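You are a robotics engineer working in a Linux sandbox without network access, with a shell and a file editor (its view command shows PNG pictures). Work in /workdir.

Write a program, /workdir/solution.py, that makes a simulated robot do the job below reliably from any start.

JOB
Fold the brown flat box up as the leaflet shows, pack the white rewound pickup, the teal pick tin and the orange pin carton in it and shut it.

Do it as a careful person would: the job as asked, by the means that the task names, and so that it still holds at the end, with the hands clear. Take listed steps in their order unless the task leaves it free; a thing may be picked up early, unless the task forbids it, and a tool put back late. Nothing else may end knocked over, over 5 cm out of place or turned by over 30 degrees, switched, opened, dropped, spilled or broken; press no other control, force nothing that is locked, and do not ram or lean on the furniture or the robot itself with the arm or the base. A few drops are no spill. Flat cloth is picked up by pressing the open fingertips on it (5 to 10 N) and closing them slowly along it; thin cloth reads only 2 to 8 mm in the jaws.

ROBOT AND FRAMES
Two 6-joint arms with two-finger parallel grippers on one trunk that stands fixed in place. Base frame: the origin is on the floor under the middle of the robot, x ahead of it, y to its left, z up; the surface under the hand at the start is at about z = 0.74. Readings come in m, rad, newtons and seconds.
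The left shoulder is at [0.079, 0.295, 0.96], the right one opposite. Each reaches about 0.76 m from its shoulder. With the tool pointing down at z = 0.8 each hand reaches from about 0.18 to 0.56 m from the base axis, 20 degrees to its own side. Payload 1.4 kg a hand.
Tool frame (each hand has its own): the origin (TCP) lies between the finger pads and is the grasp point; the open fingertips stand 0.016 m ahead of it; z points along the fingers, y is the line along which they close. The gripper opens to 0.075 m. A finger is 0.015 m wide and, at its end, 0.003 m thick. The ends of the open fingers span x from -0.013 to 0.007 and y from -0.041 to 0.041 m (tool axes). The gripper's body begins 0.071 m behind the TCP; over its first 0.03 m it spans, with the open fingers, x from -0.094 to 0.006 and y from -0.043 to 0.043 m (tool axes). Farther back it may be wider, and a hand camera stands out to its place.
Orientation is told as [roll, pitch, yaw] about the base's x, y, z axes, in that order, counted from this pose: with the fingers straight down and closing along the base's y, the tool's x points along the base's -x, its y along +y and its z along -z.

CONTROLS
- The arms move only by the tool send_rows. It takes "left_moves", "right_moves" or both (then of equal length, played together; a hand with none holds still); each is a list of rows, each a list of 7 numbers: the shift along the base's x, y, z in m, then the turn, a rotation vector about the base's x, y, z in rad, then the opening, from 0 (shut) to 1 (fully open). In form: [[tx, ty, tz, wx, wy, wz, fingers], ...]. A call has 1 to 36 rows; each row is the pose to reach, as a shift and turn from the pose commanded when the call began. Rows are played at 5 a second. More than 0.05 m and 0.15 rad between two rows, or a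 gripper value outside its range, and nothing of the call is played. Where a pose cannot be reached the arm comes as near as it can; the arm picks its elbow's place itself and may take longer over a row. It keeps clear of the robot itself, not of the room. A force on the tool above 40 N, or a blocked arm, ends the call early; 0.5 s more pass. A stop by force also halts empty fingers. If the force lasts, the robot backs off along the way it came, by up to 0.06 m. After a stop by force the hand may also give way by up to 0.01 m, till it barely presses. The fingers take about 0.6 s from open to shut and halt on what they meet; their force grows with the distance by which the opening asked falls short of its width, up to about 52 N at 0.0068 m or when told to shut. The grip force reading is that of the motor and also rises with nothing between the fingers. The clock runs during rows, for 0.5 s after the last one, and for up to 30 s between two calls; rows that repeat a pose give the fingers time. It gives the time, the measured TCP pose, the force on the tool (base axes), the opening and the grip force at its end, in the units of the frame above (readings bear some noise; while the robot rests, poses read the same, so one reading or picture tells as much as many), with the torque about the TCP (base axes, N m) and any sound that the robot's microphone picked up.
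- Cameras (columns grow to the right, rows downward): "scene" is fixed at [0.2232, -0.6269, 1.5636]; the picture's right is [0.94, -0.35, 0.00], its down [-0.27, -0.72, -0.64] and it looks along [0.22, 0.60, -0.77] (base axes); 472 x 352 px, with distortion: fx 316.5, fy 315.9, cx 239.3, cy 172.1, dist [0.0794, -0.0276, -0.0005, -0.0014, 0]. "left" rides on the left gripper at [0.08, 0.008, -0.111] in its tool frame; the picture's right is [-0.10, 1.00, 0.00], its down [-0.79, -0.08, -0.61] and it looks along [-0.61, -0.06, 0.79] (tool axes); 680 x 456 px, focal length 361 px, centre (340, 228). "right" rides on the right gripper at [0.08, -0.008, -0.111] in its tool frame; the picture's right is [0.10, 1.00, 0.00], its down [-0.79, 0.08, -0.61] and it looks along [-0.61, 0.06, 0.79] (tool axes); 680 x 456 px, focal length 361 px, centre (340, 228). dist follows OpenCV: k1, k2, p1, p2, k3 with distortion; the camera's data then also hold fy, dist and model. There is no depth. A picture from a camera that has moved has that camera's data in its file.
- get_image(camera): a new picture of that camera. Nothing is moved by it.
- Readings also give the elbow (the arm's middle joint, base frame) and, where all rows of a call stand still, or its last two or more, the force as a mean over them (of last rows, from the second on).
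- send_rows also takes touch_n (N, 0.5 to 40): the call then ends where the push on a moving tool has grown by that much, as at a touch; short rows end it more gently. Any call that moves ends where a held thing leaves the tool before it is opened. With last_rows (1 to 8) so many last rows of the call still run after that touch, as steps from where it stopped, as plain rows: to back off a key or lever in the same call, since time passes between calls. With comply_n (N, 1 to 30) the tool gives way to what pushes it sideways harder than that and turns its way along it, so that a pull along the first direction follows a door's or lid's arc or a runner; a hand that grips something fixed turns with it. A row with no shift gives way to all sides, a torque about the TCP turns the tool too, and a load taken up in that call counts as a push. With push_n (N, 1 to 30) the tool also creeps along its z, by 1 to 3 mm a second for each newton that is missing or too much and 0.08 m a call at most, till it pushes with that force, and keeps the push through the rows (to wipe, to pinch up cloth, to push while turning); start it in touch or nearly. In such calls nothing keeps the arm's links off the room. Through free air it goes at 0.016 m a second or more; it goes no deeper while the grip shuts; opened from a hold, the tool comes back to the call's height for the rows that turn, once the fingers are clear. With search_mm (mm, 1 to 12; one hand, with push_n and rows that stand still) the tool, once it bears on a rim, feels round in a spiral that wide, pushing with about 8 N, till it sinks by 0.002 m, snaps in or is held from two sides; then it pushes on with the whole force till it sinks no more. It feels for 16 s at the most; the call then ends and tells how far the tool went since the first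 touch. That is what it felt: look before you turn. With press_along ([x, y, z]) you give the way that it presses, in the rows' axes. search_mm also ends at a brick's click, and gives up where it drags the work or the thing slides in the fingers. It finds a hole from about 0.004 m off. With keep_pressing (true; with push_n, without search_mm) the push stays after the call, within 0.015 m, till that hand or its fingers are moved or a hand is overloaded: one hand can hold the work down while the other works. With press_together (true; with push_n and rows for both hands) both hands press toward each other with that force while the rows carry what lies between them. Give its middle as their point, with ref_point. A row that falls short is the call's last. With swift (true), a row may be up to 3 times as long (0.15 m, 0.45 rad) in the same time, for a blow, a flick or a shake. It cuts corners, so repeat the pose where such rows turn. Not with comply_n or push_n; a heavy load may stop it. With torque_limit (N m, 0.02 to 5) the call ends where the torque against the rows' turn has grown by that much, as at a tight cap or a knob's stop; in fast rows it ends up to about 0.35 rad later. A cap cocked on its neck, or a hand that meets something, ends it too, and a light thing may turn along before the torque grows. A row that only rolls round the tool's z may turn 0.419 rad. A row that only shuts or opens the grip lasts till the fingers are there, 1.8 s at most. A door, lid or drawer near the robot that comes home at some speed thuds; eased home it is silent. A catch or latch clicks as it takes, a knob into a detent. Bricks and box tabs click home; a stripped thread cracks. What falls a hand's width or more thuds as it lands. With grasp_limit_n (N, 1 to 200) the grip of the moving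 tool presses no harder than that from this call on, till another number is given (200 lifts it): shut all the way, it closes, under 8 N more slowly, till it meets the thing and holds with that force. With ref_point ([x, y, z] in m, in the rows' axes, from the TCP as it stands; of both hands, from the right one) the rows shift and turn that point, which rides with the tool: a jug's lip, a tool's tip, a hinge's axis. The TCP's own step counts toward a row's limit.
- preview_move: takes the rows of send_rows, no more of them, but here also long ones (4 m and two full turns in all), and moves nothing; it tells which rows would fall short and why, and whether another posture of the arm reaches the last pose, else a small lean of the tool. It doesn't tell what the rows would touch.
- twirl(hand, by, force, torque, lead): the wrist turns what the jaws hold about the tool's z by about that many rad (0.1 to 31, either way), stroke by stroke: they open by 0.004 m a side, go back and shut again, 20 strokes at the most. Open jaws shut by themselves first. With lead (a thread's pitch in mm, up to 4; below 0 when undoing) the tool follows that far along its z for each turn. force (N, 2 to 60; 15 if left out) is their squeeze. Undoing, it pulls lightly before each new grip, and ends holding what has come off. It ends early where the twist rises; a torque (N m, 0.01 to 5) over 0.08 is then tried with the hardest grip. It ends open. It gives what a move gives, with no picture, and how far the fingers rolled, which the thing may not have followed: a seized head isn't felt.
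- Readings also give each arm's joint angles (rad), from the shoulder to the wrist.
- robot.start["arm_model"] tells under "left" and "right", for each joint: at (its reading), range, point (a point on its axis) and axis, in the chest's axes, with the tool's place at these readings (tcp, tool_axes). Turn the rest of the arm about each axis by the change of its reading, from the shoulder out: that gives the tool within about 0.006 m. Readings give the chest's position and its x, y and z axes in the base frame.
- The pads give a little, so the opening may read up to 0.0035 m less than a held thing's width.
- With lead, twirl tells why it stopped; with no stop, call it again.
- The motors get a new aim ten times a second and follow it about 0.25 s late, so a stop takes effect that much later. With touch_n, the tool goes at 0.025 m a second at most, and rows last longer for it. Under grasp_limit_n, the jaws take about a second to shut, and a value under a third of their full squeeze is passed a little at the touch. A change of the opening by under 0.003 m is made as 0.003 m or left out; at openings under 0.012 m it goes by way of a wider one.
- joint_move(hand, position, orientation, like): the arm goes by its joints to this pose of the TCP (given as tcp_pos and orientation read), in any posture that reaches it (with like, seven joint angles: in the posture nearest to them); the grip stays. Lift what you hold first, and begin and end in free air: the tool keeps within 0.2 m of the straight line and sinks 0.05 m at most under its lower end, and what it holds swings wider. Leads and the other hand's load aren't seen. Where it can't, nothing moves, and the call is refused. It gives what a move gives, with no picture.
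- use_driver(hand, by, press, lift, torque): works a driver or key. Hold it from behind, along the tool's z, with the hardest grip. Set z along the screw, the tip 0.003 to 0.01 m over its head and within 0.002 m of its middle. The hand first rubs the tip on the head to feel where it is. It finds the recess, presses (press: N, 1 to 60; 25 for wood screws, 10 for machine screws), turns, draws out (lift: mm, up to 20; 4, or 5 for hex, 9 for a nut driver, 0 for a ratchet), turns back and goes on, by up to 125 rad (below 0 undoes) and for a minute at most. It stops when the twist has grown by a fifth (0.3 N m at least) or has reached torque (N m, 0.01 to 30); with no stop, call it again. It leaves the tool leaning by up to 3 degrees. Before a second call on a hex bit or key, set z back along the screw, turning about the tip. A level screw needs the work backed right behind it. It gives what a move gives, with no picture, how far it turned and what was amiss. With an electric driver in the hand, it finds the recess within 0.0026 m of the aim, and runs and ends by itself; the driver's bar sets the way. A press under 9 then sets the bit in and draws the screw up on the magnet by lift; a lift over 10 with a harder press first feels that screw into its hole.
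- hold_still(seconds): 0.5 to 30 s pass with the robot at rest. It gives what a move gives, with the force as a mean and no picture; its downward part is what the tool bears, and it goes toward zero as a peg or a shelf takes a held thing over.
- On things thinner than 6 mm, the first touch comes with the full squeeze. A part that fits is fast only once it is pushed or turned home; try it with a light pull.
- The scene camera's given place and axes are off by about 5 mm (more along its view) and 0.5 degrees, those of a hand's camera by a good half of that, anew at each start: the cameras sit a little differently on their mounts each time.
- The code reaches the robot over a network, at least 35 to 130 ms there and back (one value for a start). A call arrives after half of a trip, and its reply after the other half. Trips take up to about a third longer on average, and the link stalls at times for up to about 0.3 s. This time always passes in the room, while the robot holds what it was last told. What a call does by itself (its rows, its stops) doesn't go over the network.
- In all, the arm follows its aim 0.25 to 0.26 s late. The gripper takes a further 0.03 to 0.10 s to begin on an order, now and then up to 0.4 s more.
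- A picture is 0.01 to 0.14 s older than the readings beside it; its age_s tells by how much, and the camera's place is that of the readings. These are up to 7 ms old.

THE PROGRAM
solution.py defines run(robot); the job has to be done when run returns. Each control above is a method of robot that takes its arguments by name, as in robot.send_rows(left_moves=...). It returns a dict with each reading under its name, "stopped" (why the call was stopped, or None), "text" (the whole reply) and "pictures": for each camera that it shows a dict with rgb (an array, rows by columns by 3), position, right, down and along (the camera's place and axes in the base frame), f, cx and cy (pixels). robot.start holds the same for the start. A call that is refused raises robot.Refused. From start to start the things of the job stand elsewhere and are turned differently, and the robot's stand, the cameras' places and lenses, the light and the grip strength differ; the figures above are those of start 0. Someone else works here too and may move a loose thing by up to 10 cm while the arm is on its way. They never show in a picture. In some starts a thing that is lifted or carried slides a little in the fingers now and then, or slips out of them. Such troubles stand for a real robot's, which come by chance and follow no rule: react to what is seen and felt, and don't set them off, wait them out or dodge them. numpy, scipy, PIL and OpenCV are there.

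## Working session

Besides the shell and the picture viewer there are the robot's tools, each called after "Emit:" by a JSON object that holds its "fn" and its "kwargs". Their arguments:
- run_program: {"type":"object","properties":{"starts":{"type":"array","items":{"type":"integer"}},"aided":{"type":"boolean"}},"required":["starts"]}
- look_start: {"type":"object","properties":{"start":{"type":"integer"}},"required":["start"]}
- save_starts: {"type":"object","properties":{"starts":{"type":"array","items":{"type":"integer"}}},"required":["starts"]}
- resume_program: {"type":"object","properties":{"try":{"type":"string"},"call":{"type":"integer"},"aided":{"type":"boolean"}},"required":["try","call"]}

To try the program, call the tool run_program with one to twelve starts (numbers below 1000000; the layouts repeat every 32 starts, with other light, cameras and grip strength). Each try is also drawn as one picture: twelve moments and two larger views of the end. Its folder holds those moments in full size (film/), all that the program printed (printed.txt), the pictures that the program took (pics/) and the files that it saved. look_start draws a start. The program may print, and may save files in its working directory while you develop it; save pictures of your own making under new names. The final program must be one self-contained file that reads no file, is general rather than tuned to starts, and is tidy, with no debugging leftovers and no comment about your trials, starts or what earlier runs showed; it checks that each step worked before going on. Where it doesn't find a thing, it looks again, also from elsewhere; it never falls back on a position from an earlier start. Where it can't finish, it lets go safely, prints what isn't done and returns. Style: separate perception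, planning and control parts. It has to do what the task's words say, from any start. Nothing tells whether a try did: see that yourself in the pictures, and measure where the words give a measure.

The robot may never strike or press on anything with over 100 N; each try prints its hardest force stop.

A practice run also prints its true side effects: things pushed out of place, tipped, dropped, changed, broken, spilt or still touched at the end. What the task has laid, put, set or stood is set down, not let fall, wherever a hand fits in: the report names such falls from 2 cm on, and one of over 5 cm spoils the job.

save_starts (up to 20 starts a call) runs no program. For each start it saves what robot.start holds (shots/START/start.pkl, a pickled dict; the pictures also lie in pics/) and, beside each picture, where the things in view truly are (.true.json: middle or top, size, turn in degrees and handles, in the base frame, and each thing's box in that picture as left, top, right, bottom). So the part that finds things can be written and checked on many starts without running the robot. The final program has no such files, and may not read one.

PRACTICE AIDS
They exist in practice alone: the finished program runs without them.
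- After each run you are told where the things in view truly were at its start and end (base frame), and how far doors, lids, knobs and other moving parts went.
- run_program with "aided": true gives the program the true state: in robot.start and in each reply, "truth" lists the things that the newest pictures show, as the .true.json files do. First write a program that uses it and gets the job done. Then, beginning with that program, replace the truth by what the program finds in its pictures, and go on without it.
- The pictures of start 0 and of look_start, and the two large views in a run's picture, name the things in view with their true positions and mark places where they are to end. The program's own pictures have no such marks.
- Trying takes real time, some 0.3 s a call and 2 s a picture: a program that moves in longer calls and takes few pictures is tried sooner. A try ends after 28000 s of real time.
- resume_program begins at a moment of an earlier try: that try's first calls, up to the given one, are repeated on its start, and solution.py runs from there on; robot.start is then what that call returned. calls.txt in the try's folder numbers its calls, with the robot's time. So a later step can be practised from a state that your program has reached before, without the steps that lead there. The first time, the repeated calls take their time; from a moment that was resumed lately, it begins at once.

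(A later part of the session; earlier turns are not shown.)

```bash
cd /workdir; sed -n 300,523p dev/p3_job.py
```

```text
    def lag(self, arm):
        """How far the hand is short of its aim toward the inside."""
        return (inverse(self.site.box)[:3, :3] @ (apply(arm.aim, TIP) - apply(arm.tool, TIP)))[1] / MM


def key_ways(step, site, hand):
    """The waypoints that bound what the working hand does in a step."""
    if step in Flap.KINDS:
        flap = Flap(site, hand, step)
        return [flap.beside(0), flap.way(-flap.depth - 10, 4, 28), flap.on_face(130), flap.on_face(flap.peak)]
    if step == "front ear":
        return ([ear_way(site, hand, "front first", angle) for angle in (-50, 10, 60)]
                + [ear_way(site, hand, "front second", angle) for angle in (20, 50, 90, 148)])
    if step == "back ear":
        return [ear_way(site, hand, "back", angle) for angle in (-50, 0, 60, 100, 143)]
    front, lid = Front(site, hand), Lid(site, hand)
    if step == "catch":
        return [front.beside(0), front.beside(60), front.caught((91, front.CATCH, 0), 0, 0)]
    if step == "roll":
        return [front.pushed_up(33), front.pushed_up(60), front.rolled(50, 0), front.astride(20, 0)]
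    if step == "back":
        return [lid.by_wing(0, 34), lid.by_wing(50, 0), lid.by_wing(102, 0), lid.by_flap(44, 0, 66, 54, 70),
                lid.by_flap(44, 0, 46, 54), lid.by_flap(34, 0, 120, 0)]
    if step == "shut":
        return [lid.pushed_over(41, 0, 68, gap=14), lid.pushed_over(90, 12, 68), lid.pushed_over(90, 56, 68),
                lid.tucking(165, 76, 118, 0), lid.pressed(165, 90, -7, 62)]
    return [carrying_way(site, hand, 22, 0)]


def holding_ways(step, site, hand):
    return [clamp_way(site, hand, 16, 0)] if step == "back" else [Hold(site, hand, step).down()]


class Role:
    """What one hand has to reach in a step, and the extra leans with which the step still works."""

    LEANS = {  # step: leans outward and toward the lid, and how much they bother
        "side": ([(0, lean) for lean in (0, -8, 8, -16, 16, -24, 24, -32)], 0.5),
        "wing": ([(0, lean) for lean in (0, -7, 8, -13, 16)], 0.7),
        "front ear": ([(0, 0), (0, -7), (0, 7), (7, 0), (0, -13), (7, -7)], 2.0),
        "back ear": ([(0, 0), (0, -7), (7, 0), (0, -13), (7, -7), (7, -14)], 2.0),
        "catch": ([(0, lean) for lean in (0, 8, -8, 15, -15)], 1.5),
        "roll": ([(0, 0), (7, 0), (-7, 0)], 1.5),
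        "carry": ([(0, lean) for lean in (0, -8, 8, -16, 16, -24, 24, -32)], 0.15),
        "hold": ([(out, lean) for out in (0, 9) for lean in (0, -8, 8, -16, 16, -24)], 0.25),
    }

    def __init__(self, step, hand, holding=False):
        leans, bother = self.LEANS.get("hold" if holding and step not in ("back", "shut") else step, ([(0, 0)], 0))
        self.hand, self.eases = hand, np.array(leans) * (SIDE_OF[hand], 1)
        self.bother = bother * dot(self.eases, self.eases) / 100
        ways = [(holding_ways if holding else key_ways)(step, Site(np.eye(4), ease), hand) for ease in self.eases]
        self.poses = np.array([[way.pose for way in some] for some in ways])
        points = np.concatenate([apply(way.pose, hand_points(way.width)) for way in ways[0]])
        outside = (np.abs(points[:, 0]) > 0.09) | (np.abs(points[:, 1] - 0.04) > 0.14)
        self.points = np.r_[[[0, 0, 0.1]], lowest_of(points[outside & (points[:, 2] < 0.13)], 12 * MM)]

    def costs(self, chains, boxes):
        """For each pose of the box and each lean, how awkward the role is."""
        slack = chains[self.hand].slack(boxes[:, None, None] @ self.poses).min(-1)
        return self.bother + shortfall(slack, 12 * MM)

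    def site(self, chains, *boxes):
        return Site(boxes[0], self.eases[self.costs(chains, np.array(boxes)).max(0).argmin()])


def shortfall(margin, wanted):
    return (np.maximum(wanted - margin, 0) / (4 * MM)) ** 2


def lowest_of(points, cell):
    points = points[points[:, 2].argsort()]
    return points[np.unique(np.round(points[:, :2] / cell), axis=0, return_index=True)[1]]


@lru_cache(None)
def roles_of(step, hand):
    """The working hand's role in a step, and the other hand's."""
    return (Role(step, hand),) if step == "carry" else (Role(step, hand), Role(step, OTHER[hand], True))


def box_points(angles, spacing):
    """Points all over the box's panels, in its frame."""
    frames, points = panel_frames({name: angle * DEG for name, angle in angles.items()}), []
    for name, panel in PANELS.items():
        low, high = panel.outline.min(0) / MM, panel.outline.max(0) / MM
        grid = block((*low, 1.5), (*high, 1.5), spacing)
        middle = panel.outline.mean(0)
        points.append(apply(frames[name], grid[within(middle + 1.001 * (panel.outline - middle), grid)]))
    return np.concatenate(points)


class Layout:
    """What lies round the box, and where the box should lie so that the arms can do the steps to come."""

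    ITEM_HEIGHT = 18 * MM
    CARRY_COST = 6.0

    def __init__(self, chains, table, items):
        self.chains, self.table = chains, table
        self.to_fixed = (distance_transform_edt(~table.taken) - distance_transform_edt(table.taken)) * table.CELL
        self.to_items = np.min([np.ones(table.taken.shape)] + [ITEMS[name].distance(apply(inverse(place), table.ground))
                                                              for name, place in items.items()], 0)

    def room(self, frames, points):
        """For each frame, how far its points stay from the items and from all else, which slopes up from its foot."""
        placed = frames[:, :3, :3] @ points.T + frames[:, :3, 3:]
        cells = tuple(np.moveaxis(self.table.cells(placed.swapaxes(1, 2)), -1, 0))
        over = placed[:, 2] - TABLE_Z - self.ITEM_HEIGHT
        return np.minimum(self.to_fixed[cells] + np.maximum(over, 0) / 2, np.maximum(self.to_items[cells], over)).min(1)

    def step_costs(self, boxes, steps, hand):
        return sum(role.costs(self.chains, boxes).min(1) + shortfall(self.room(boxes, role.points), 8 * MM)
                   for step in steps for role in roles_of(step, hand))

    def better_hand(self, box, *steps):
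        return min(HANDS, key=lambda hand: self.step_costs(box[None], steps, hand)[0])

    def lying_costs(self, boxes, outline):
        """The box has to lie clear of other things, with its whole floor on the table."""
        corners = boxes[:, 0] @ np.array([(96.5, -56.6, 0, 1000), (-96.5, -56.6, 0, 1000)]).T * MM
        return shortfall(corners.min(1) - self.table.edge, 2 * MM) + shortfall(self.room(boxes, outline), 13 * MM)

    def stage_costs(self, boxes, stages):
        """Each stage is some steps and the hands of which one is to do them. Later ones count less."""
        costs = [np.min([self.step_costs(boxes, steps, hand) for hand in hands], 0) for steps, hands in stages]
        return costs[0] + 0.5 * sum(np.minimum(cost, 2 * self.CARRY_COST) for cost in costs[1:])

    def carry_costs(self, box, boxes, hand):
        grip = roles_of("carry", hand)[0]
        way = np.linalg.norm(boxes[:, :2, 3] - box[:2, 3], axis=1) + 0.15 * np.linalg.norm(boxes[:, 0, :2] - box[0, :2], axis=1)
        return np.maximum(grip.costs(self.chains, boxes), grip.costs(self.chains, box[None])).min(1) + way / 0.04

    def best_place(self, box, angles, stages, carriers):
        """The pose to take the box to and the hand that does it, or None if it lies well enough."""
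        outline = lowest_of(box_points(angles, 10), 16 * MM)
        staying = (self.lying_costs(box[None], outline) + self.stage_costs(box[None], stages))[0]
        if staying < self.CARRY_COST:
            return None
        best = np.array([0.38, box[1, 3], -90 * DEG])
        for spacing, counts in (((0.02, 0.02, 10 * DEG), (6, 7, 5)), ((0.007, 0.007, 3 * DEG), (2, 2, 2))):
            grid = np.meshgrid(*[np.arange(-count, count + 1) for count in counts])
            places = best + np.stack(grid, -1).reshape(-1, 3) * spacing
            boxes = np.array([on_table(*place) for place in places])
            costs = self.lying_costs(boxes, outline)
            chosen = costs < max(25, np.sort(costs)[20])
            places, boxes = places[chosen], boxes[chosen]
            carrying = np.array([self.carry_costs(box, boxes, hand) for hand in carriers])
            costs = costs[chosen] + self.stage_costs(boxes, stages) + carrying.min(0) + self.CARRY_COST
            best = places[costs.argmin()]
        return (on_table(*best), carriers[carrying[:, costs.argmin()].argmin()]) if costs.min() < staying else None


class Packing:
    """How a hand takes an item from where it lies to its own place in the box."""

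    PLACES = {"carton": (-12, 5), "tin": (46, 4), "pickup": (-56, 6)}
    TIP_HEIGHT = 4 * MM
    PICK_PLAY, PUT_PLAY = 26 * MM, 8 * MM

    def __init__(self, layout, box, angles, name, packed):
        self.layout, self.box, self.name, self.item = layout, box, name, ITEMS[name]
        walls = box_points(angles, 3)
        others = [apply(place, ITEMS[other].surface()) for other, place in packed.items()]
        self.obstacles = cKDTree(np.concatenate([apply(box, walls[walls[:, 2] > 2 * CARD])] + others))
        self.slot = box @ pose((*np.array(self.PLACES[name]) * MM, CARD), turn(90 * DEG * Z))

    def grasps(self):
        """The ways to hold the item: how awkward each is, the opening, and the tool's poses that are alike."""
        round_item = self.item.length == self.item.width
        for across, width in [(0, self.item.width)] + [(90, self.item.length)] * (self.name == "carton"):
            for lean, cant in product((0, 10, 18, 26, 35, -10), (0, -7, 7)):
                tool = hand_pose(self.TIP_HEIGHT * Z, 0.0, (-lean * DEG, cant * DEG))
                turns = np.arange(across, 360, 20 if round_item else 180) * DEG
                yield ((lean / 20) ** 2 + (cant / 4) ** 2 + across / 90, width * MM,
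                       np.array([pose(rotation=turn(angle * Z)) @ tool for angle in turns]))

    def clearance(self, tools, points):
        placed = (tools[:, :3, :3] @ points.T + tools[:, :3, 3:]).swapaxes(1, 2)
        gaps = self.obstacles.query(placed, distance_upper_bound=20 * MM)[0].min(1) - CARD / 2
        return np.minimum(gaps, self.layout.room(tools, points))

    def pose_costs(self, hand, tools, width, wanted):
        chain = self.layout.chains[hand]
        costs = shortfall(np.minimum(chain.slack(tools), chain.slack(pose(60 * MM * Z) @ tools)), 12 * MM)
        reached = costs < 10
        points = hand_points(width)
        costs[reached] += 3 * shortfall(np.minimum(*(self.clearance(pose(height * MM * Z) @ tools[reached], points)
                                                     for height in (0, 45))), wanted)
        rest = ready_way(self.box, hand).pose[:3, 0]
        return np.where(reached, costs + 0.5 * (1 - tools[:, :3, 0] @ rest), np.inf)

    def route(self, hand, pick, put, width):
        """The lowest way from pick to put that is clear, or None."""
        side = SIDE_OF[hand]
        beside = apply(self.box, np.array([side * 175, -10, 0]) * MM)
        load = apply(inverse(put) @ self.slot, self.item.surface())
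        points = np.r_[hand_points(width), load]
        for (low, high), turned in product(((28, 58), (60, 60), (125, 125)), (0.5, 0.0, 1.0)):
            via = blend(pick, put, turned)
            via[:3, 3] += beside + (self.TIP_HEIGHT + high * MM) * Z - apply(via, TIP)
            poses = [pose(low * MM * Z) @ pick, via, pose((high * MM - CARD) * Z) @ put]
            tools = np.array([blend(a, b, share) for a, b in zip(poses, poses[1:]) for share in np.linspace(0, 1, 10)])
            if self.layout.chains[hand].slack(tools).min() > 0 and self.clearance(tools, points).min() > 6 * MM:
                return poses
        return None

    def plan(self, place):
        """The hand, the opening, the tool's poses at both ends and the route between them."""
        options = []
        for hand, (bother, width, tools) in product(HANDS, self.grasps()):
            picks, puts = place @ tools, self.slot @ tools
            pick_costs = self.pose_costs(hand, picks, min(width + self.PICK_PLAY, OPENING), 8 * MM)
            if np.isfinite(pick_costs).any():
                put_costs = self.pose_costs(hand, puts, width + self.PUT_PLAY, 7 * MM)
                options += [(bother + pick_costs[i] + put_costs[k], hand, width, picks[i], puts[k])
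                            for i in pick_costs.argsort()[:2] for k in put_costs.argsort()[:2]]
        for cost, hand, width, pick, put in sorted(options, key=lambda option: option[0])[:25]:
            route = self.route(hand, pick, put, width) if cost < 40 else None
            if route:
                self.cost = cost  # DEV
                return hand, width, pick, put, route
        raise GiveUp(f"no hand can take the {self.name} from where it lies")
```

```bash
cd /workdir; cat dev/p4_run.py
```

```text
from p3_job import *  # DEV
# ============================================================================
# The job, step by step
# ============================================================================

SET_TIME = 4.5
FULL_GRIP = {"grasp_limit_n": 200}
LATCHED = {"left side": 90, "right side": 90, "left front ear": 90, "right front ear": 90,
           "front": 89.5, "top": 81, "inner": 98}


def apart(first, second):
    """How far two poses of the box differ at its ends."""
    return np.linalg.norm(first[:2, 3] - second[:2, 3]) + 0.12 * abs(wrap(yaw_of(first) - yaw_of(second)))


class Job:
    def __init__(self, robot):
        self.rig = Rig(robot)
        self.chains = {hand: arm.chain for hand, arm in self.rig.arms.items()}
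        self.box, self.table = None, None
        self.angles, self.items, self.packed = {}, {}, {}
        self.stages = []

    def note(self, *args):  # DEV
        pass  # DEV

    def ck(self, *args):  # DEV
        pass  # DEV

    @property
    def layout(self):
        return Layout(self.chains, self.table, self.items)

    # ---- Looking

    def survey(self):
        """Finds the blank, and from close views of it how each arm's true pose differs from its readings."""
        rig, all_round = self.rig, np.arange(0, 360, 5)
        shots = [rig.shot_of(camera, picture) for camera, picture in rig.robot.start["pictures"].items()]
        rig.move(**{hand: [parked(hand)] for hand in HANDS}, step=0.045)
        guess = search_box(shots, on_table(0.4, 0.03, 0.0), {}, 0.26, all_round, 0.006)
        fits = []
        for hand in HANDS:
            for view in survey_views(self.chains[hand], hand, guess[:2, 3]):
                rig.move(**{hand: [view]}, step=0.04, rest=1)
                shot = rig.look(hand)
                if not fits:
                    guess = search_box([shot], guess, {}, 0.14, all_round, 0.006)
                seen = search_box([shot], guess, {}, 0.05, np.arange(-12, 13, 2))
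                fits.append(BoxFit(shot, seen, {}, np.r_[[0.06] * 3, [0.02] * 3]))
            rig.move(**{hand: [parked(hand)]}, step=0.04)
        self.box, misfits = calibrate(rig, fits)
        print("fits", [(fit.count, round(fit.share, 2)) for fit in fits], misfits, self.box[:2, 3] / MM, yaw_of(self.box) / DEG)  # DEV
        shots = [fit.shot for fit in fits]
        for shot in shots:
            shot.camera = rig.arms[shot.hand].true_camera(shot)
        for name in ITEMS:
            self.spot(name, shots)
        self.table = Table(shots, self.box, self.items)
        print("items", {name: (place[:2, 3] / MM).round() for name, place in self.items.items()}, self.table.edge)  # DEV

    def spot(self, name, shots):
        """Notes where an item lies on the table, if the pictures show it."""
        sightings = [sighting for shot in shots for sighting in sight(shot, name)
                     if np.abs(sighting.pose[:2, 3] - self.box[:2, 3]).max() < 0.42]
        if sightings:
            self.items[name] = min(sightings, key=lambda sighting: sighting.doubt).pose
        return bool(sightings)

    def locate(self, hand):
        """Fits the box and its loose folds anew in a hand's picture."""
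        shot = self.rig.look(hand)
        angles = {name: angle * DEG for name, angle in self.angles.items()}
        loose = {name: 7 * DEG for name in self.angles if "inner" not in self.angles or name not in LATCHED}
        spread = np.array([0.02, 0.02, 0.04, 0.006, 0.006, 0.002])
        fit = BoxFit(shot, self.box, angles, spread, loose)
        if fit.share < 0.75 or fit.count < 50:
            found = search_box([shot], self.box, angles, 0.12, np.arange(-45, 46, 3))
            fit = max(fit, BoxFit(shot, found, angles, spread, loose), key=lambda fit: fit.count)
        print("  fit", fit.count, round(fit.share, 2), apply(inverse(self.box), fit.box[:3, 3]) / MM, round(wrap(yaw_of(fit.box) - yaw_of(self.box)) / DEG, 1), {"".join(w[0] for w in name.split()): round(fit.angles[name] / DEG) for name in loose})  # DEV
        self.box = on_table(*fit.box[:2, 3], yaw_of(fit.box))
        self.angles.update({name: fit.angles[name] / DEG for name in loose})
        for name in list(self.items):
            self.spot(name, [shot])
        return shot

    # ---- Getting ready for a step

    def stand_by(self, *hands):
        self.rig.move(**{hand: [Way(within_reach(self.chains[hand], ready_way(self.box, hand).pose, parked(hand).pose))]
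                         for hand in hands}, step=0.04)

    def sites(self, step, hand):
        return [role.site(self.chains, self.box) for role in roles_of(step, hand)]

    def arrange(self):
        """Takes the box to where the next stages are within reach, unless it lies well enough."""
        carriers = [hand for hand in HANDS if hand + " side" in self.angles]
        move = self.layout.best_place(self.box, self.angles, self.stages, carriers) if carriers else None
        if move:
            self.carry(*move)

    def carry(self, goal, hand):
        """Draws the box over the mat by a standing side."""
        rig, grip = self.rig, roles_of("carry", hand)[0]
        print("carry", hand, goal[:2, 3] / MM, yaw_of(goal) / DEG)  # DEV
        rig.move(**{hand: [carrying_way(grip.site(self.chains, self.box, goal), hand, 100, 40)]}, rest=1)
        self.locate(hand)
        site = grip.site(self.chains, self.box, goal)
        rig.move(**{hand: [carrying_way(site, hand, 70, 40), carrying_way(site, hand, 22, 40)]})
        rig.move(**{hand: [carrying_way(site, hand, 22, 0)]}, rest=3, limits={"grasp_limit_n": 25})
        self.note("gripped", hand)  # DEV
        sites = [Site(blend(self.box, goal, share), site.ease) for share in np.linspace(0, 1, 7)]
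        rig.move(**{hand: [carrying_way(site, hand, 27, 0) for site in sites] + [carrying_way(sites[-1], hand, 22, 0)]},
                 step=0.012, swing=0.06, rest=1)
        self.note("drawn", hand)  # DEV
        rig.move(**{hand: [carrying_way(sites[-1], hand, height, 36) for height in (22, 22, 100)]}, limits=FULL_GRIP, rest=1)
        self.box = goal
        self.locate(hand)
        self.note("carried", hand)  # DEV
        self.stand_by(hand)

    def approach(self, step, hands, hover):
        """Brings a hand over its work and finds the box from there. Gives the hand, its site and the other hand's."""
        for _ in range(3):
            self.arrange()
            layout, before = self.layout, self.box
            hand = min(hands, key=lambda hand: layout.step_costs(before[None], self.stages[0][0], hand)[0])
            self.rig.move(**{hand: [hover(self.sites(step, hand)[0], hand)]}, rest=1)
            self.locate(hand)
            if apart(before, self.box) < 20 * MM:
                break
            self.stand_by(hand)
        print(step, hand, [site.ease.tolist() for site in self.sites(step, hand)])  # DEV
        return hand, *self.sites(step, hand)

    # ---- Folding

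    def fold_flap(self, kind, hands):
        """Creases a flat side or wing far past upright, so that it springs back to upright."""
        hand, site, held = self.approach(kind, hands, lambda site, hand: Flap(site, hand, kind).beside(85))
        rig, arm, flap, hold = self.rig, self.rig.arms[hand], Flap(site, hand, kind), Hold(held, OTHER[hand], kind)
        press = 13
        rig.move(**{hand: [flap.beside(80), flap.beside(12)], hold.hand: [hold.over(85), hold.over(12)]})
        rig.move(**{hand: [flap.beside(-3, 4)], hold.hand: [hold.down()]}, step=0.012)
        counter = hold.down(-0.5 * press * flap.inward[:2])
        rig.move(**{hand: flap.slide_in(flap.place_of(arm)[1], press), hold.hand: [hold.down()] * 2 + [counter]},
                 step=0.005)
        self.note("push", hand)  # DEV
        start = flap.place_of(arm)
        rig.move(**{hand: [flap.caught(start, angle, press - 1) for angle in steps(0, flap.catch, 6)]}, rest=3)
        self.note("caught", hand)  # DEV
        rig.move(**{hand: flap.hook_and_turn(), hold.hand: [hold.down()]}, step=0.012)
        self.note("turned", hand)  # DEV
        rig.move(**{hand: [flap.on_face(angle, np.interp(angle, [130, flap.peak], [4, 14]))
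                           for angle in steps(135, flap.peak, 6)]})
        self.note("peak", hand)  # DEV
        rig.wait(SET_TIME)
        rig.move(**{hand: flap.let_back()})
        rig.move(**{hold.hand: [hold.over(2), hold.over(85)]})
        self.angles[f"{hand} {kind}"] = 0.58 * flap.peak
        self.note("folded", hand)  # DEV
        self.stand_by(*HANDS)
        return hand

    def turn_ears(self, hands):
        hand, site, held = self.approach("front ear", hands,
                                         lambda site, hand: site.way((SIDE_OF[hand] * 125, -70, 95)))
        rig, side, on_lid = self.rig, SIDE_OF[hand], Hold(held, OTHER[hand], "front ear")
        rig.move(**{on_lid.hand: [on_lid.over(85), on_lid.over(12), on_lid.down()]})
        for stroke, first, peak, last in (("front first", -45, 60, 20), ("front second", 20, 148, 70)):
            self.ear_stroke(site, hand, stroke, first, peak, last)
        site, held = self.sites("back ear", hand)
        on_floor = Hold(held, OTHER[hand], "back ear")
        rig.move(**{hand: [site.way((side * 125, 0, 80))], on_floor.hand: [
            on_lid.over(2), on_lid.over(70), on_floor.over(70), on_floor.over(12), on_floor.down()]})
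        self.ear_stroke(site, hand, "back", -45, 143, 60)
        nudge = [site.against(hand + " side", {hand + " side": angle}, (side * 128, 0), 0, (side * 20, 0), push)
                 for angle, push in ((70, 0), (94, 1.5))]
        rig.move(**{hand: [raised(nudge[0], 45), *nudge, nudge[1], nudge[0], raised(nudge[0], 50)]}, step=0.02)
        rig.move(**{on_floor.hand: [on_floor.over(2), on_floor.over(85)]})
        self.angles.update({hand + " side": 90, hand + " front ear": 86, hand + " back ear": 84})
        self.note("ears", hand)  # DEV
        self.stand_by(*HANDS)
        return hand

    def ear_stroke(self, site, hand, stroke, first, peak, last):
        start = ear_way(site, hand, stroke, first)
        self.rig.move(**{hand: [raised(start, 50), start] + [ear_way(site, hand, stroke, angle, 1.4)
                                                              for angle in steps(first + 10, peak, 14)]})
        self.note(stroke, hand)  # DEV
        if peak > 90:
            self.rig.wait(SET_TIME - 1)
        back = [ear_way(site, hand, stroke, angle) for angle in steps(peak - 15, last, 20)]
        self.rig.move(**{hand: back + [raised(back[-1], 50)]})

    def fold_front(self, hands):
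        hand, site, held = self.approach("catch", hands, lambda site, hand: Front(site, hand).beside(95))
        self.lift_front(hand, Front(site, hand), Hold(held, OTHER[hand], "catch"))
        site, held = self.sites("roll", hand)
        self.roll_front(hand, Front(site, hand), Hold(held, OTHER[hand], "roll"))
        self.latch_front(hand, Front(site, hand))
        self.angles.update(LATCHED)
        self.stand_by(*HANDS)
        return hand

    def lift_front(self, hand, front, hold):
        rig, arm, press = self.rig, self.rig.arms[hand], 10
        rig.move(**{hand: [front.beside(90), front.beside(12)], hold.hand: [hold.over(90), hold.over(12)]})
        rig.move(**{hand: [front.beside(-3, 4)], hold.hand: [hold.down()]}, step=0.012)
        rig.move(**{hand: front.slide_in(front.site.tip_of(arm)[2], press),
                    hold.hand: [hold.down()] * 2 + [hold.down((front.side * 0.6 * press, 0))]}, step=0.005)
        self.note("push", hand)  # DEV
        start = front.site.tip_of(arm)
        rig.move(**{hand: [front.caught(start, angle, press) for angle in steps(0, 82, 6)]}, swing=0.07)
        self.note("caught", hand)  # DEV
        rig.wait(SET_TIME - 1)
        rig.move(**{hand: [front.caught(start, 82, 0), front.caught(start, 82, 0, 20)], hold.hand: [hold.down()]})
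        rig.move(**{hold.hand: [hold.over(2), hold.over(12)]})
        self.note("lifted", hand)  # DEV

    def roll_front(self, hand, front, hold):
        rig, side = self.rig, front.side
        start = front.pushed_up(33)
        rig.move(**{hand: [front.site.way((side * 120, -135, 95), side * 30, (side * 15, 0)), raised(start, 50), start],
                    hold.hand: [hold.over(12), hold.down()]})
        rig.move(**{hand: [front.pushed_up(angle, np.interp(angle, [40, 75], [0, 2.5])) for angle in steps(40, 88, 8)]
                    + [front.rolled(roll, 5) for roll in steps(10, 50, 10)]
                    + [front.rolled(roll, 6, 6) for roll in steps(60, 100, 10)]})
        self.note("rolled", hand)  # DEV
        rig.move(**{hold.hand: [hold.over(2), hold.over(15), hold.over(55, (-side * 20, 14)), hold.over(80, (-side * 90, 24))]})
        rig.move(**{hand: [front.rolled(roll, 7, 2) for roll in steps(110, 130, 10)]})
        self.note("r130", hand)  # DEV

    def latch_front(self, hand, front):
        """The jaws squeeze the tabs over their slots, then ease off while pressing down so that the tabs drop in."""
        rig = self.rig
        rig.move(**{hand: [front.rolled(roll, 2, -2) for roll in steps(140, 160, 10)]})
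        height, rig.heard = front.site.tip_of(rig.arms[hand])[2], []
        for _, grip in product(range(3), (200, 22, 15, 10)):
            if grip == 200:
                rig.move(**{hand: [front.astride(height + 2, 14), front.astride(height + 6, 0)]}, rest=4, limits=FULL_GRIP)
            else:
                rig.move(**{hand: [front.astride(height, 0, 20)]}, rest=3, limits={"grasp_limit_n": grip})
            clicks = "".join(rig.heard).count("click")
            heard = list(rig.heard); self.note(f"latch {grip}", hand); rig.heard = heard  # DEV
            if clicks >= 2:
                break
        else:
            raise GiveUp("the inner wall's tabs don't click in")
        rig.move(**{hand: [front.astride(height, 0), front.astride(height, 34), front.astride(height, 34), front.astride(85, 34)]},
                 limits=FULL_GRIP)
        self.note("front", hand)  # DEV

    def fold_back(self, hands):
        hand, site, held = self.approach("back", hands, lambda site, hand: raised(Lid(site, hand).by_wing(0, 34), 75))
        rig, holder = self.rig, OTHER[hand]
        rig.move(**{holder: [clamp_way(held, holder, 85, 30), clamp_way(held, holder, 16, 30)]})
        rig.move(**{holder: [clamp_way(held, holder, 16, 0)]}, rest=2)
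        rig.move(**{holder: [clamp_way(held, holder, 16, 0, 8)]})
        self.raise_back(hand, Lid(site, hand))
        self.locate(hand)
        self.crease_flap(hand, Lid(Site(self.box), hand))
        rig.move(**{holder: [clamp_way(held, holder, 16, width) for width in (0, 30, 30)] + [clamp_way(held, holder, 85, 30)]})
        self.stand_by(*HANDS)
        return hand

    def raise_back(self, hand, lid):
        rig = self.rig
        rig.move(**{hand: [raised(lid.by_wing(0, 34), 70), lid.by_wing(0, 34)]})
        rig.move(**{hand: [lid.by_wing(0, 0)]}, rest=3, limits={"grasp_limit_n": 14})
        self.note("wing held", hand)  # DEV
        rig.move(**{hand: [lid.by_wing(angle, 0, 3) for angle in steps(6, 102, 6)]})
        self.note("up", hand)  # DEV
        rig.wait(SET_TIME)
        rig.move(**{hand: [lid.by_wing(angle, 0) for angle in steps(95, 62, 8)]})
        rig.move(**{hand: [lid.by_wing(62, 30), lid.by_wing(62, 30), lid.by_wing(62, 30, out=60)]}, limits=FULL_GRIP)
        self.note("let go", hand)  # DEV
        self.angles.update(back=46, lid=0)

    def crease_flap(self, hand, lid, peak=120):
        rig, back, bend = self.rig, self.angles["back"], self.angles["lid"]
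        upright, rest = 90 - back - bend, 0.57 * peak
        rig.move(**{hand: [lid.by_flap(back, bend, upright + 20, 54, 70), lid.by_flap(back, bend, upright, 54, 45),
                           lid.by_flap(back, bend, upright, 54)]})
        rig.move(**{hand: [lid.by_flap(back, bend, upright, 0)]}, rest=3)
        self.note("pinched", hand)  # DEV
        rig.move(**{hand: [lid.by_flap(np.interp(angle, [upright, peak], [back, back - 10]), bend, angle, 0)
                           for angle in steps(upright + 10, peak, 10)]})
        self.note("peak", hand)  # DEV
        rig.wait(3)
        rig.move(**{hand: [lid.by_flap(back, bend, rest, width) for width in (0, 20, 20)] + [lid.by_flap(back, bend, rest, 20, 60)]})
        self.note("flap", hand)  # DEV
        self.angles.update(back=back - 4, flap=rest)

    # ---- Packing

    def plan_packing(self, name):
        others = {other: place for other, place in self.items.items() if other != name}
        packed = {other: self.box @ place for other, place in self.packed.items()}
        packing = Packing(Layout(self.chains, self.table, others), self.box, self.angles, name, packed)
        return packing, *packing.plan(self.items[name])

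    def pack(self, name):
        rig = self.rig
        packing, hand, width, pick, put, route = self.plan_packing(name)
        wide = min(width + packing.PICK_PLAY, OPENING)
        rig.move(**{OTHER[hand]: [parked(OTHER[hand])]}, step=0.04)
        view = within_reach(self.chains[hand], pose(100 * MM * Z) @ pick, parked(hand).pose)
        rig.move(**{hand: [Way(view, wide)]}, rest=1)
        before = self.items[name]  # DEV
        print(name, hand, self.spot(name, [rig.look(hand)]), (self.items[name] - before)[:2, 3] / MM)  # DEV
        packing, hand, width, pick, put, route = self.plan_packing(name)
        rig.move(**{hand: [raised(Way(pick, wide), 60), raised(Way(pick, wide), 20)]})
        rig.move(**{hand: [Way(pick, wide)]}, step=0.008, rest=1)
        rig.move(**{hand: [Way(pick, 0.0)]}, rest=4, limits={"grasp_limit_n": 18})
        self.note("picked", hand)  # DEV
        stopped = rig.move(**{hand: [Way(tool, 0.0) for tool in route]}, retries=0, rest=1)
        self.note(f"over {stopped}", hand)  # DEV
        rig.move(**{hand: [raised(Way(put, 0.0), 12)]}, step=0.015, retries=0)
        rig.move(**{hand: [Way(put, 0.0, -2 * Z)]}, step=0.006, retries=0, rest=1)
        self.note("put", hand)  # DEV
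        loose = Way(put, rig.arms[hand].width + packing.PUT_PLAY + 2 * MM)
        rig.move(**{hand: [loose, loose, loose, raised(loose, 25), raised(loose, 90)]}, step=0.02, rest=1)
        del self.items[name]
        self.packed[name] = inverse(self.box) @ packing.slot
        shot = self.locate(hand)
        print([(apply(inverse(self.box), s.pose[:3, 3]) / MM, round(s.doubt / MM, 1)) for s in sight(shot, name, TABLE_Z + CARD)])  # DEV
        self.note("packed", hand)  # DEV
        self.stand_by(hand)

    # ---- Shutting

    def shut(self, hands):
        def hover(site, hand):
            return backed_off(Lid(site, hand).pushed_over(self.angles["back"], self.angles["lid"], 68, gap=14), 70)

        hand, site, held = self.approach("shut", hands, hover)
        rig, lid, corner = self.rig, Lid(site, hand), Hold(held, OTHER[hand], "shut")
        back, bend, flap = self.angles["back"], self.angles["lid"], 68
        self.angles["flap"] = flap
        start = lid.pushed_over(back, bend, flap, gap=14)
        rig.move(**{hand: [backed_off(start, 70), start], corner.hand: [corner.over(100), corner.over(56)]})
        rig.move(**{corner.hand: [corner.down()]})
        rig.move(**{hand: [lid.pushed_over(angle, np.interp(angle, [50, 90], [bend, 12]), flap, np.interp(angle, [50, 90], [0, 2.3]))
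                           for angle in steps(back, 90, 7)]
                    + [lid.pushed_over(90, angle, flap, 2.3) for angle in steps(18, 56, 6)]}, rest=1)
        self.note("over", hand, corner.hand)  # DEV
        self.tuck(hand, lid, corner)
        self.stand_by(*HANDS)
        return hand

    def tuck(self, hand, lid, corner):
        """Bends the flap in with one fingertip till it is over the inside, lowers it there and presses the lid."""
        rig, arm = self.rig, self.rig.arms[hand]
        angle, spot = lid.touched(arm)
        rest, inward = self.angles["flap"], 1.5
        rig.move(**{hand: [lid.tucking(spot, angle, flap, np.interp(flap, [rest, 118], [-1.4, inward]))
                           for flap in steps(rest - 4, 118, 7)]}, step=0.01)
        for lid_angle in (angle, 64, 68, 72, 76):
            self.note(f"bent {lid.lag(arm):.1f} {inward:.1f}", hand)  # DEV
            inward = np.clip(inward + 0.2 * lid.lag(arm), -2, 5)
            rig.move(**{hand: [lid.tucking(spot, lid_angle, 118, inward)]})
        self.note(f"dipped {lid.lag(arm):.1f}", hand)  # DEV
        width = arm.grip * OPENING / MM
        rig.move(**{hand: [lid.pressed(spot, lid_angle, tilt, width + wider, (0, -4))
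                           for lid_angle, tilt, wider in ((77, 18, 5), (79, 10, 11), (82, 3, 17))]}, step=0.01, swing=0.06)
        self.note("peeled", hand)  # DEV
        rig.move(**{corner.hand: [corner.over(46), corner.over(60), raised(corner.over(60), 40)]})
        rig.move(**{hand: [lid.pressed(spot, 86, -3, 62, (0, -4)), lid.pressed(spot, 90, -7, 62, (0, -10))]}, step=0.01)
        self.note("pressed", hand)  # DEV
        rig.wait(SET_TIME + 1)
        rest = lid.pressed(spot, 90, -7, 62)
        rig.move(**{hand: [rest, raised(rest, 12), raised(rest, 70)]}, step=0.01)
        self.note("shut", hand)  # DEV

    # ---- The whole job

    def begin(self):
        self.survey()
        first = self.layout.better_hand(self.box, "side", "carry")
        self.stages = [(("side",), (first,)), (("side",), (OTHER[first],)),
                       *[(("front ear", "back ear"), (hand,)) for hand in HANDS], (("catch", "roll"), HANDS),
                       *[(("wing",), (hand,)) for hand in HANDS], (("back",), HANDS), (("shut",), HANDS)]

    def next_stage(self):
        (step, *_), hands = self.stages[0]
        if step in Flap.KINDS:
            self.fold_flap(step, hands)
        elif step == "shut":
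            for name in Packing.PLACES:
                if name not in self.packed:
                    self.pack(name)
            self.ck("packed")  # DEV
            self.shut(hands)
        else:
            {"front ear": self.turn_ears, "catch": self.fold_front, "back": self.fold_back}[step](hands)
        self.stages.pop(0)
        self.ck(f"s{9 - len(self.stages)}")  # DEV
```

```bash
cd /workdir; cat dev/h.py dev/fake.py dev/synth.py dev/lg.py dev/mont.py dev/base.py; cat solution.py; ls runs | tail -30
```

```text
"""experiment harness"""
from p2_ctl import *
import pickle,os,time,sys
np.set_printoptions(precision=1,suppress=True,linewidth=220)
SIGN={'left':1,'right':-1}
class Log:
    def __init__(s,robot): s.r=robot; s.start=robot.start; s.Refused=robot.Refused; s.log=[('start',{},robot.start)]; s.n=0; s.truth={}; s.eat(robot.start)
    def eat(s,o):
        s.fresh={t['name'].replace('brown flat box','').strip():t for t in o.get('truth') or []}; s.truth.update(s.fresh)
    def __getattr__(s,n):
        def f(**k):
            o=getattr(s.r,n)(**k); s.log.append((n,k,o)); s.n+=1; s.eat(o); return o
        return f
    def save(s): pickle.dump(s.log,open('log.pkl','wb'))
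SHORT={'left side':'LS','right side':'RS','left front ear':'lfe','right front ear':'rfe','left back ear':'lbe','right back ear':'rbe','front wall':'FW','wall top':'top','inner wall':'IW','back wall':'BW','lid':'lid','lid flap':'flap','left lid wing':'lw','right lid wing':'rw'}
HIDE=set()
def ck(rig,name,**extra):
    pickle.dump(dict(n=rig.robot.n,arms=rig.arms,extra=extra),open(f'ck_{name}.pkl','wb')); print(f'CK {name} call {rig.robot.n}')
def restore(robot,run,name):
    d=pickle.load(open(f'/workdir/runs/{run}/ck_{name}.pkl','rb')); rig=Rig.__new__(Rig); rig.robot=robot; rig.arms=d['arms']; rig.heard=[]; rig.reply=robot.start; robot.n=d['n']
    for a in rig.arms.values():
        if not hasattr(a,'effort'): a.effort=np.zeros(3); a.aim=a.true_tool(a.chain.solve(a.told,a.joints)[0])
    return rig,d['extra']
def rep(rig,B,tag='',hands=HANDS):
    f=rig.robot.fresh; s=f'[{rig.robot.n}] {tag}: '+' '.join(f"{v}={f[k]['now']:.0f}" for k,v in SHORT.items() if k in f and abs(f[k]['now'])>.5 and v not in HIDE)
    if '' in f: b=f['']; s+=f" box{(np.array(b['centre'])*1000).round().astype(int).tolist()} {b['yaw']:.0f} t{b['tilt']}"
    for h in hands:
        a=rig.arms[h]; s+=f" |{h[0]} tip{(apply(inverse(B)@a.tool,TIP)*1000).round(1).tolist()} P{(a.push@B[:3,:3]).round(1).tolist()} w{a.width*1000:.0f}"
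    if rig.reply['stopped']: s+=' STOP '+rig.reply['stopped']
    if rig.heard: s+=' '+str(rig.heard); rig.heard=[]
    print(s)
def park(h): return hand_pose((.27,SIGN[h]*.33,.96),-SIGN[h]*.3)
def views(h,c):
    s=SIGN[h]
    return [hand_pose((c[0]-.03,c[1]+s*.10,.89),-s*.9,(0,s*.15)),hand_pose((c[0]-.07,c[1]+s*.03,.92),0),hand_pose((c[0]-.06,c[1]+s*.03,.87),-s*.3,(-.35,0)),hand_pose((c[0]-.04,c[1]-s*.04,.87),s*.7,(0,s*.3))]
def hp(B,tip,yaw=0,lean=(0,0),finger=0):
    """box frame, mm & degrees; yaw 0 = slanted edge toward lid"""
    return B@hand_pose(np.array(tip)*MM,(yaw+90)*DEG,np.array(lean)*DEG,finger*MM)
def W(B,tip,yaw=0,lean=(0,0),f=(0,0,0),w=0,finger=0):
    return Way(hp(B,tip,yaw,lean,finger),None if w is None else w*MM,B[:3,:3]@np.array(f,float))
def main(go):
    def run(robot):
        robot=Log(robot)
        try: go(robot)
        except GiveUp as e: print('GIVEUP',e)
        finally: robot.save()
    return run
NAMES={'left side':'left side','right side':'right side','left front ear':'left front ear','right front ear':'right front ear','left back ear':'left back ear','right back ear':'right back ear','front':'front wall','top':'wall top','inner':'inner wall','back':'back wall','lid':'lid','flap':'lid flap','left wing':'left lid wing','right wing':'right lid wing'}
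def true_angles(robot): return {k:robot.truth[v]['now']*DEG for k,v in NAMES.items() if v in robot.truth}
def refit(rig,h,B,angles,loose,spread=(.02,.02,.04,.005,.005,.002)):
    s=rig.look(h); f=BoxFit(s,B,{k:v*DEG for k,v in angles.items()},np.array(spread),{k:v*DEG for k,v in loose.items()},spans=(20,14,9,6,4,3))
    t=rig.robot.truth['']; Bn=on_table(*f.box[:2,3],yaw_of(f.box))
    print(f'  fit n{f.count} s{f.share:.2f}',(f.box[:3,3]*1000).round(1),round(yaw_of(f.box)/DEG,1),'true',t['centre'],t['yaw'],{k:round(f.angles[k]/DEG) for k in loose})
    return Bn,f
def devjob(robot,run=None,name=None):
    import p4_run
    class J(p4_run.Job):
        def note(s,tag,*hands): rep(s.rig,s.box,f"{s.rig.reply.get('time',0):.0f}s {tag}",hands)
        def ck(s,name): ck(s.rig,name,B=s.box,state={k:v for k,v in s.__dict__.items() if k!='rig'})
    j=J(robot)
    if run:
        j.rig,e=restore(robot,run,name); j.__dict__.update(e.get('state',{})); j.box=e['B']
    return j

def truebox(robot):
    t=robot.truth['']; return on_table(t['centre'][0],t['centre'][1],t['yaw']*DEG)

FRONT_DONE={'left side':90,'right side':90,'left front ear':90,'right front ear':90,'left back ear':84,'right back ear':84,'front':89.5,'top':81,'inner':98}

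def logged_shots(run,ckname='cal'):
    log=pickle.load(open(f'/workdir/runs/{run}/log.pkl','rb')); d=pickle.load(open(f'/workdir/runs/{run}/ck_{ckname}.pkl','rb'))
    rig=Rig.__new__(Rig); rig.arms=d['arms']; rig.heard=[]; out=[]
    for n,k,o in log[1:]:
        if n=='get_image':
            if k['camera']!='scene': out.append(rig.shot_of(k['camera'],o['pictures'][k['camera']]))
        elif 'left_tcp_pos' in o: rig.take(o)
    return rig,out,d['extra']['B']
"""offline robot that tracks its aims perfectly; checks reach and clearances"""
from synth import *
import p4_run
class FakeRig(Rig):
    def __init__(s,start):
        s.arms={h:Arm(start,h) for h in HANDS}; s.heard=[]; s.t=0; s.worst={}; s.reply={'stopped':None}; s.job=None
        for a in s.arms.values(): a.aim=a.tool
    def wait(s,seconds=.5): s.t+=seconds
    def look(s,c): return None
    def send(s,orders,limits):
        n=len(next(iter(orders.values()))); s.t+=n*.2+.7; j=s.job
        if limits.get('grasp_limit_n')==22: s.heard=['click click']
        if j: lay=j.layout; bp=box_points(j.angles,4); tree=cKDTree(apply(j.box,bp))
        for i in range(n):
            for h,o in orders.items():
                a=s.arms[h]; told,way=o[i]
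                if np.linalg.norm(told[:3,3]-a.told[:3,3])>.05: s.worst['ROW']=-1
                if np.linalg.norm(turn_vector(told[:3,:3]@a.told[:3,:3].T))>.15: s.worst['TURN']=-1
                a.joints=a.order_for(way.pose,way.effort,a.joints)[1]; a.told=told; a.aim=way.pose; a.grip=way.width/OPENING; a.effort=way.effort; a.width=way.width
                s.low(h[0]+'sl',a.chain.slack(way.pose)*1000+8)
                if j:
                    P=hand_points(a.width); s.low(h[0]+'room',lay.room(way.pose[None],P)[0]*1000+6)
                    s.low(h[0]+'body',tree.query(apply(way.pose,P[P[:,2]<-.045]),distance_upper_bound=.03)[0].min()*1000)
            P={h:apply(a.aim,hand_points(a.grip*OPENING)) for h,a in s.arms.items()}
            s.low('hands',cKDTree(P['left']).query(P['right'],distance_upper_bound=.03)[0].min()*1000)
        return None,n-1
    def low(s,k,v): s.worst[k]=min(s.worst.get(k,99),v)
def fakejob(k):
    st=pickle.load(open(f'/workdir/shots/{k}/start.pkl','rb')); lay,B=synth(k)
    class J(p4_run.Job):
        def __init__(s): s.rig=FakeRig(st); s.chains=lay.chains; s.box=B; s.angles={}; s.lines=[]; s.table=lay.table; s.items={n:tpose(L[k][f]) for n,f in FULL.items()}; s.packed={}
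        def survey(s): s.rig.move(**{h:[parked(h)] for h in HANDS}); s.rig.worst={}; s.rig.t=40; s.rig.job=s
        def locate(s,*a,**k): pass
        def spot(s,*a): return True
        def ck(s,n): s.note(n); s.lines.append('\n   '+n) if s.lines and s.lines[-1][0]!='\n' else 0
        def carry(s,goal,hand): s.lines.append(f'>{hand[0]}{fmt(goal)}'); super().carry(goal,hand)
        def note(s,tag,*h):
            bad={k:round(v) for k,v in s.rig.worst.items() if v<8}; s.rig.worst={}
            if tag in('picked','over None') or tag[:5]=='drawn': bad={k:v for k,v in bad.items() if k[1:] not in('room','body')}
            if bad: s.lines.append(f'{tag}/{h[0][0] if h else ""}{bad}'.replace("'",''))
    return J()
if __name__=='__main__':
    import io,contextlib
    p4_run.sight=lambda *a:[]
    for k in map(int,sys.argv[1:]):
        j=fakejob(k)
        with contextlib.redirect_stdout(io.StringIO()):
            try:
                j.begin()
                while j.stages: j.next_stage()
            except GiveUp as e: j.lines.append(f'GIVEUP {e} at {j.stages[0]}')
        print(k,round(j.rig.t),' '.join(l for l in j.lines if l[0]!='\n'),flush=True)
from h import *
from p3_job import *
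L=pickle.load(open('/workdir/tmp/layouts.pkl','rb')); O=pickle.load(open('/workdir/tmp/offsets.pkl','rb'))
O.update({2:(.458,-.279),8:(.258,-.229),12:(.358,-.279),14:(.458,-.429),17:(.358,-.379),18:(.458,-.329),23:(.358,-.379),27:(.458,-.429),30:(.358,-.329)})
FULL={'pickup':'white rewound pickup','tin':'teal pick tin','carton':'orange pin carton'}
def tpose(t): return on_table(*t['centre'][:2],t['yaw']*DEG)
def synth(k):
    st=pickle.load(open(f'/workdir/shots/{k}/start.pkl','rb')); xv,yv=O[k]
    T=Table.__new__(Table); xs,ys=np.meshgrid(np.arange(225)*T.CELL,np.arange(300)*T.CELL-.6,indexing='ij'); T.edge=xv-.148; T.ground=np.dstack([xs,ys,0*xs+.74])
    T.taken=((xs>xv+.29)|(ys>yv+.625+.085)|((ys<yv+.029)&(xs>xv-.026)&(xs<xv+.18)))&(xs>T.edge+.02)
    return Layout({h:Chain(st,h) for h in HANDS},T,{n:tpose(L[k][f]) for n,f in FULL.items()}),tpose(L[k]['brown flat box'])
def fmt(B): return f'({B[0,3]*1000:.0f},{B[1,3]*1000:.0f},{yaw_of(B)/DEG:.0f})'
import sys; from h import *
run,ckr,ckn,hand,a,b=sys.argv[1:7]
d=pickle.load(open(f'/workdir/runs/{ckr}/ck_{ckn}.pkl','rb')); B=d['extra']['B']; A=d['arms'][hand]
for i,(n,k,o) in enumerate(pickle.load(open(f'/workdir/runs/{run}/log.pkl','rb'))[int(a):int(b)]):
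    if 'time' in o:
        A.update(o); z=(inverse(B)@A.tool)[:3,2]; print(i+int(a),n,o['time'],apply(inverse(B)@A.tool,TIP)*1000,z*57.3,A.force@B[:3,:3],o['stopped'],len(k.get(hand+'_moves',[])))
import cv2,glob,numpy as np,sys
# usage: mont.py out cols scale files...
out,cols,sc=sys.argv[1],int(sys.argv[2]),float(sys.argv[3])
ims=[]
for f in sys.argv[4:]:
    im=cv2.imread(f)
    if 'left' in f.split('/')[-1] or 'right' in f.split('/')[-1]: im=im[::-1,::-1]
    im=cv2.resize(im,(int(680*sc),int(456*sc)),interpolation=cv2.INTER_AREA if sc<1 else cv2.INTER_CUBIC)
    cv2.putText(im,f.split('/')[-1][:-4],(3,14),0,0.5,(0,255,255),1); ims.append(im)
while len(ims)%cols: ims.append(ims[0]*0)
cv2.imwrite(out,np.vstack([np.hstack(ims[i:i+cols]) for i in range(0,len(ims),cols)]))
import numpy as np, pickle, os
from scipy.spatial.transform import Rotation as Rot
np.set_printoptions(precision=4,suppress=True,linewidth=200)
R0=np.diag([-1.,1,-1])
def rpy2R(o): return Rot.from_euler('xyz',o).as_matrix()@R0
def R2rpy(R): return Rot.from_matrix(R@R0).as_euler('xyz')
def rv(v): return Rot.from_rotvec(v).as_matrix()
def Rz(a): return rv([0,0,a])
def Ry(a): return rv([0,a,0])
def Rx(a): return rv([a,0,0])
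def logR(R): return Rot.from_matrix(R).as_rotvec()
class Log:
    """wraps robot, keeps all replies"""
    def __init__(s,robot): s.r=robot; s.start=robot.start; s.Refused=robot.Refused; s.log=[('start',{},robot.start)]
    def __getattr__(s,n):
        def f(**k):
            o=getattr(s.r,n)(**k); s.log.append((n,k,o)); return o
        return f
    def save(s): pickle.dump(s.log,open('log.pkl','wb'))

class Kin:
    def __init__(s,start,hand):
        m=start['arm_model'][hand]; k=[0,1,3,4,5,6]
        s.at=np.array(m['at'])[k]; s.rng=np.array(m['range'])[k]
        c=np.array(start['chest position'])
        s.pt=np.array(m['point'])[k]+c; ax=np.array(m['axis'])[k]; s.ax=ax/np.linalg.norm(ax,axis=1)[:,None]
        s.tcp=np.array(m['tcp'])+c; s.R=Rot.from_matrix(np.array(m['tool_axes']).T).as_matrix()
        s.K=np.array([[[0,-a[2],a[1]],[a[2],0,-a[0]],[-a[1],a[0],0]] for a in s.ax]); s.K2=s.K@s.K
    def fk(s,q,full=False):
        R=np.eye(3); t=np.zeros(3); P=[];A=[]
        for i in range(6):
            P.append(R@s.pt[i]+t); A.append(R@s.ax[i])
            d=q[i]-s.at[i]; Ri=np.eye(3)+np.sin(d)*s.K[i]+(1-np.cos(d))*s.K2[i]
            t=t+R@(s.pt[i]-Ri@s.pt[i]); R=R@Ri
        p=R@s.tcp+t
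        if full: return p,R@s.R,np.array(P),np.array(A)
        return p,R@s.R
    def jac(s,q):
        p,R,P,A=s.fk(q,True); return np.vstack([np.cross(A,p-P).T,A.T])
    def ik(s,p,R,q0=None,it=40):
        q=(s.at if q0 is None else np.array(q0)).copy()
        for _ in range(it):
            pp,RR,P,A=s.fk(q,True); e=np.r_[p-pp,0.2*logR(R@RR.T)]
            if np.abs(e).max()<1e-5: break
            J=np.vstack([np.cross(A,pp-P).T,0.2*A.T])
            dq=np.linalg.solve(J.T@J+1e-5*np.eye(6),J.T@e); m=np.abs(dq).max()
            q=np.clip(q+dq*min(1,0.4/m),s.rng[:,0],s.rng[:,1])
        return q,np.linalg.norm(e)
    def margin(s,q): return np.minimum(q-s.rng[:,0],s.rng[:,1]-q).min()
def q6(a): return np.array(a)[[0,1,3,4,5,6]]

def camR(p): 
    return Rot.from_matrix(np.array([p['right'],p['down'],p['along']],float).T).as_matrix()
def proj(p,X):
    c=(np.asarray(X,float)-p['position'])@camR(p); x=c[...,:2]/c[...,2:]
    if 'dist' in p:
        k1,k2,p1,p2,k3=p['dist']; r2=(x**2).sum(-1); a,b=x[...,0],x[...,1]; g=1+k1*r2+k2*r2**2+k3*r2**3
        x=np.stack([a*g+2*p1*a*b+p2*(r2+2*a*a),b*g+p1*(r2+2*b*b)+2*p2*a*b],-1)
    return x*[p['f'],p.get('fy',p['f'])]+[p['cx'],p['cy']]
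def shots(L,cam):
    last=L[0][2]; out=[]
    for n,k,o in L:
        if 'left_tcp_pos' in o: last=o
        if cam in (o.get('pictures') or {}): out.append((o['pictures'][cam],last))
    return out
import sys; sys.path.insert(0,'/workdir/dev')
from h import *
from p3_job import parked
def run(robot):
    rig=Rig(robot); rig.move(**{h:[parked(h)] for h in HANDS},step=.045)
    rig.move(right=[Way(hand_pose((.3,-.5,.95),.3))],step=.045)
    rng=np.random.default_rng(int(abs(robot.start['left_tcp_pos'][0])*1e4)); a=rig.arms['left']; out=[]
    for i in range(330):
        P=[]
        while len(P)<1:
            lean=rng.normal(0,.28,2); t=hand_pose((rng.uniform(.17,.33),rng.uniform(-.15,.3),rng.uniform(.74,.86)),rng.uniform(-.4,2.3) if rng.random()<.5 else rng.uniform(-1.8,1.8),lean)
            j,m=a.chain.solve(t,a.joints)
            if m<1e-3 and a.chain.margin(j)>.03 and -.045<a.chain.slack(t)<.03: P.append((t,j))
        rows=[[*map(float,t[:3,3]-a.told[:3,3]),*map(float,turn_vector(t[:3,:3]@a.told[:3,:3].T)),0.] for t,j in P]
        try: r=robot.preview_move(left_moves=rows); out.append((P,r['text']))
        except robot.Refused as e: print(e)
        if i<6: print(out[-1][1])
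    pickle.dump(out,open('prev.pkl','wb'))
042_start23
043_start23
044_start23
045_start23
046_start23
047_start23
048_start23
049_start23
050_start23
051_start23
052_start23
053_start23
054_start23
055_start23
056_start0
056_start1
056_start2
056_start3
056_start4
056_start5
056_start6
056_start7
057_start16
057_start2
057_start23
057_start7
058_start0
058_start1
058_start2
058_start3
```

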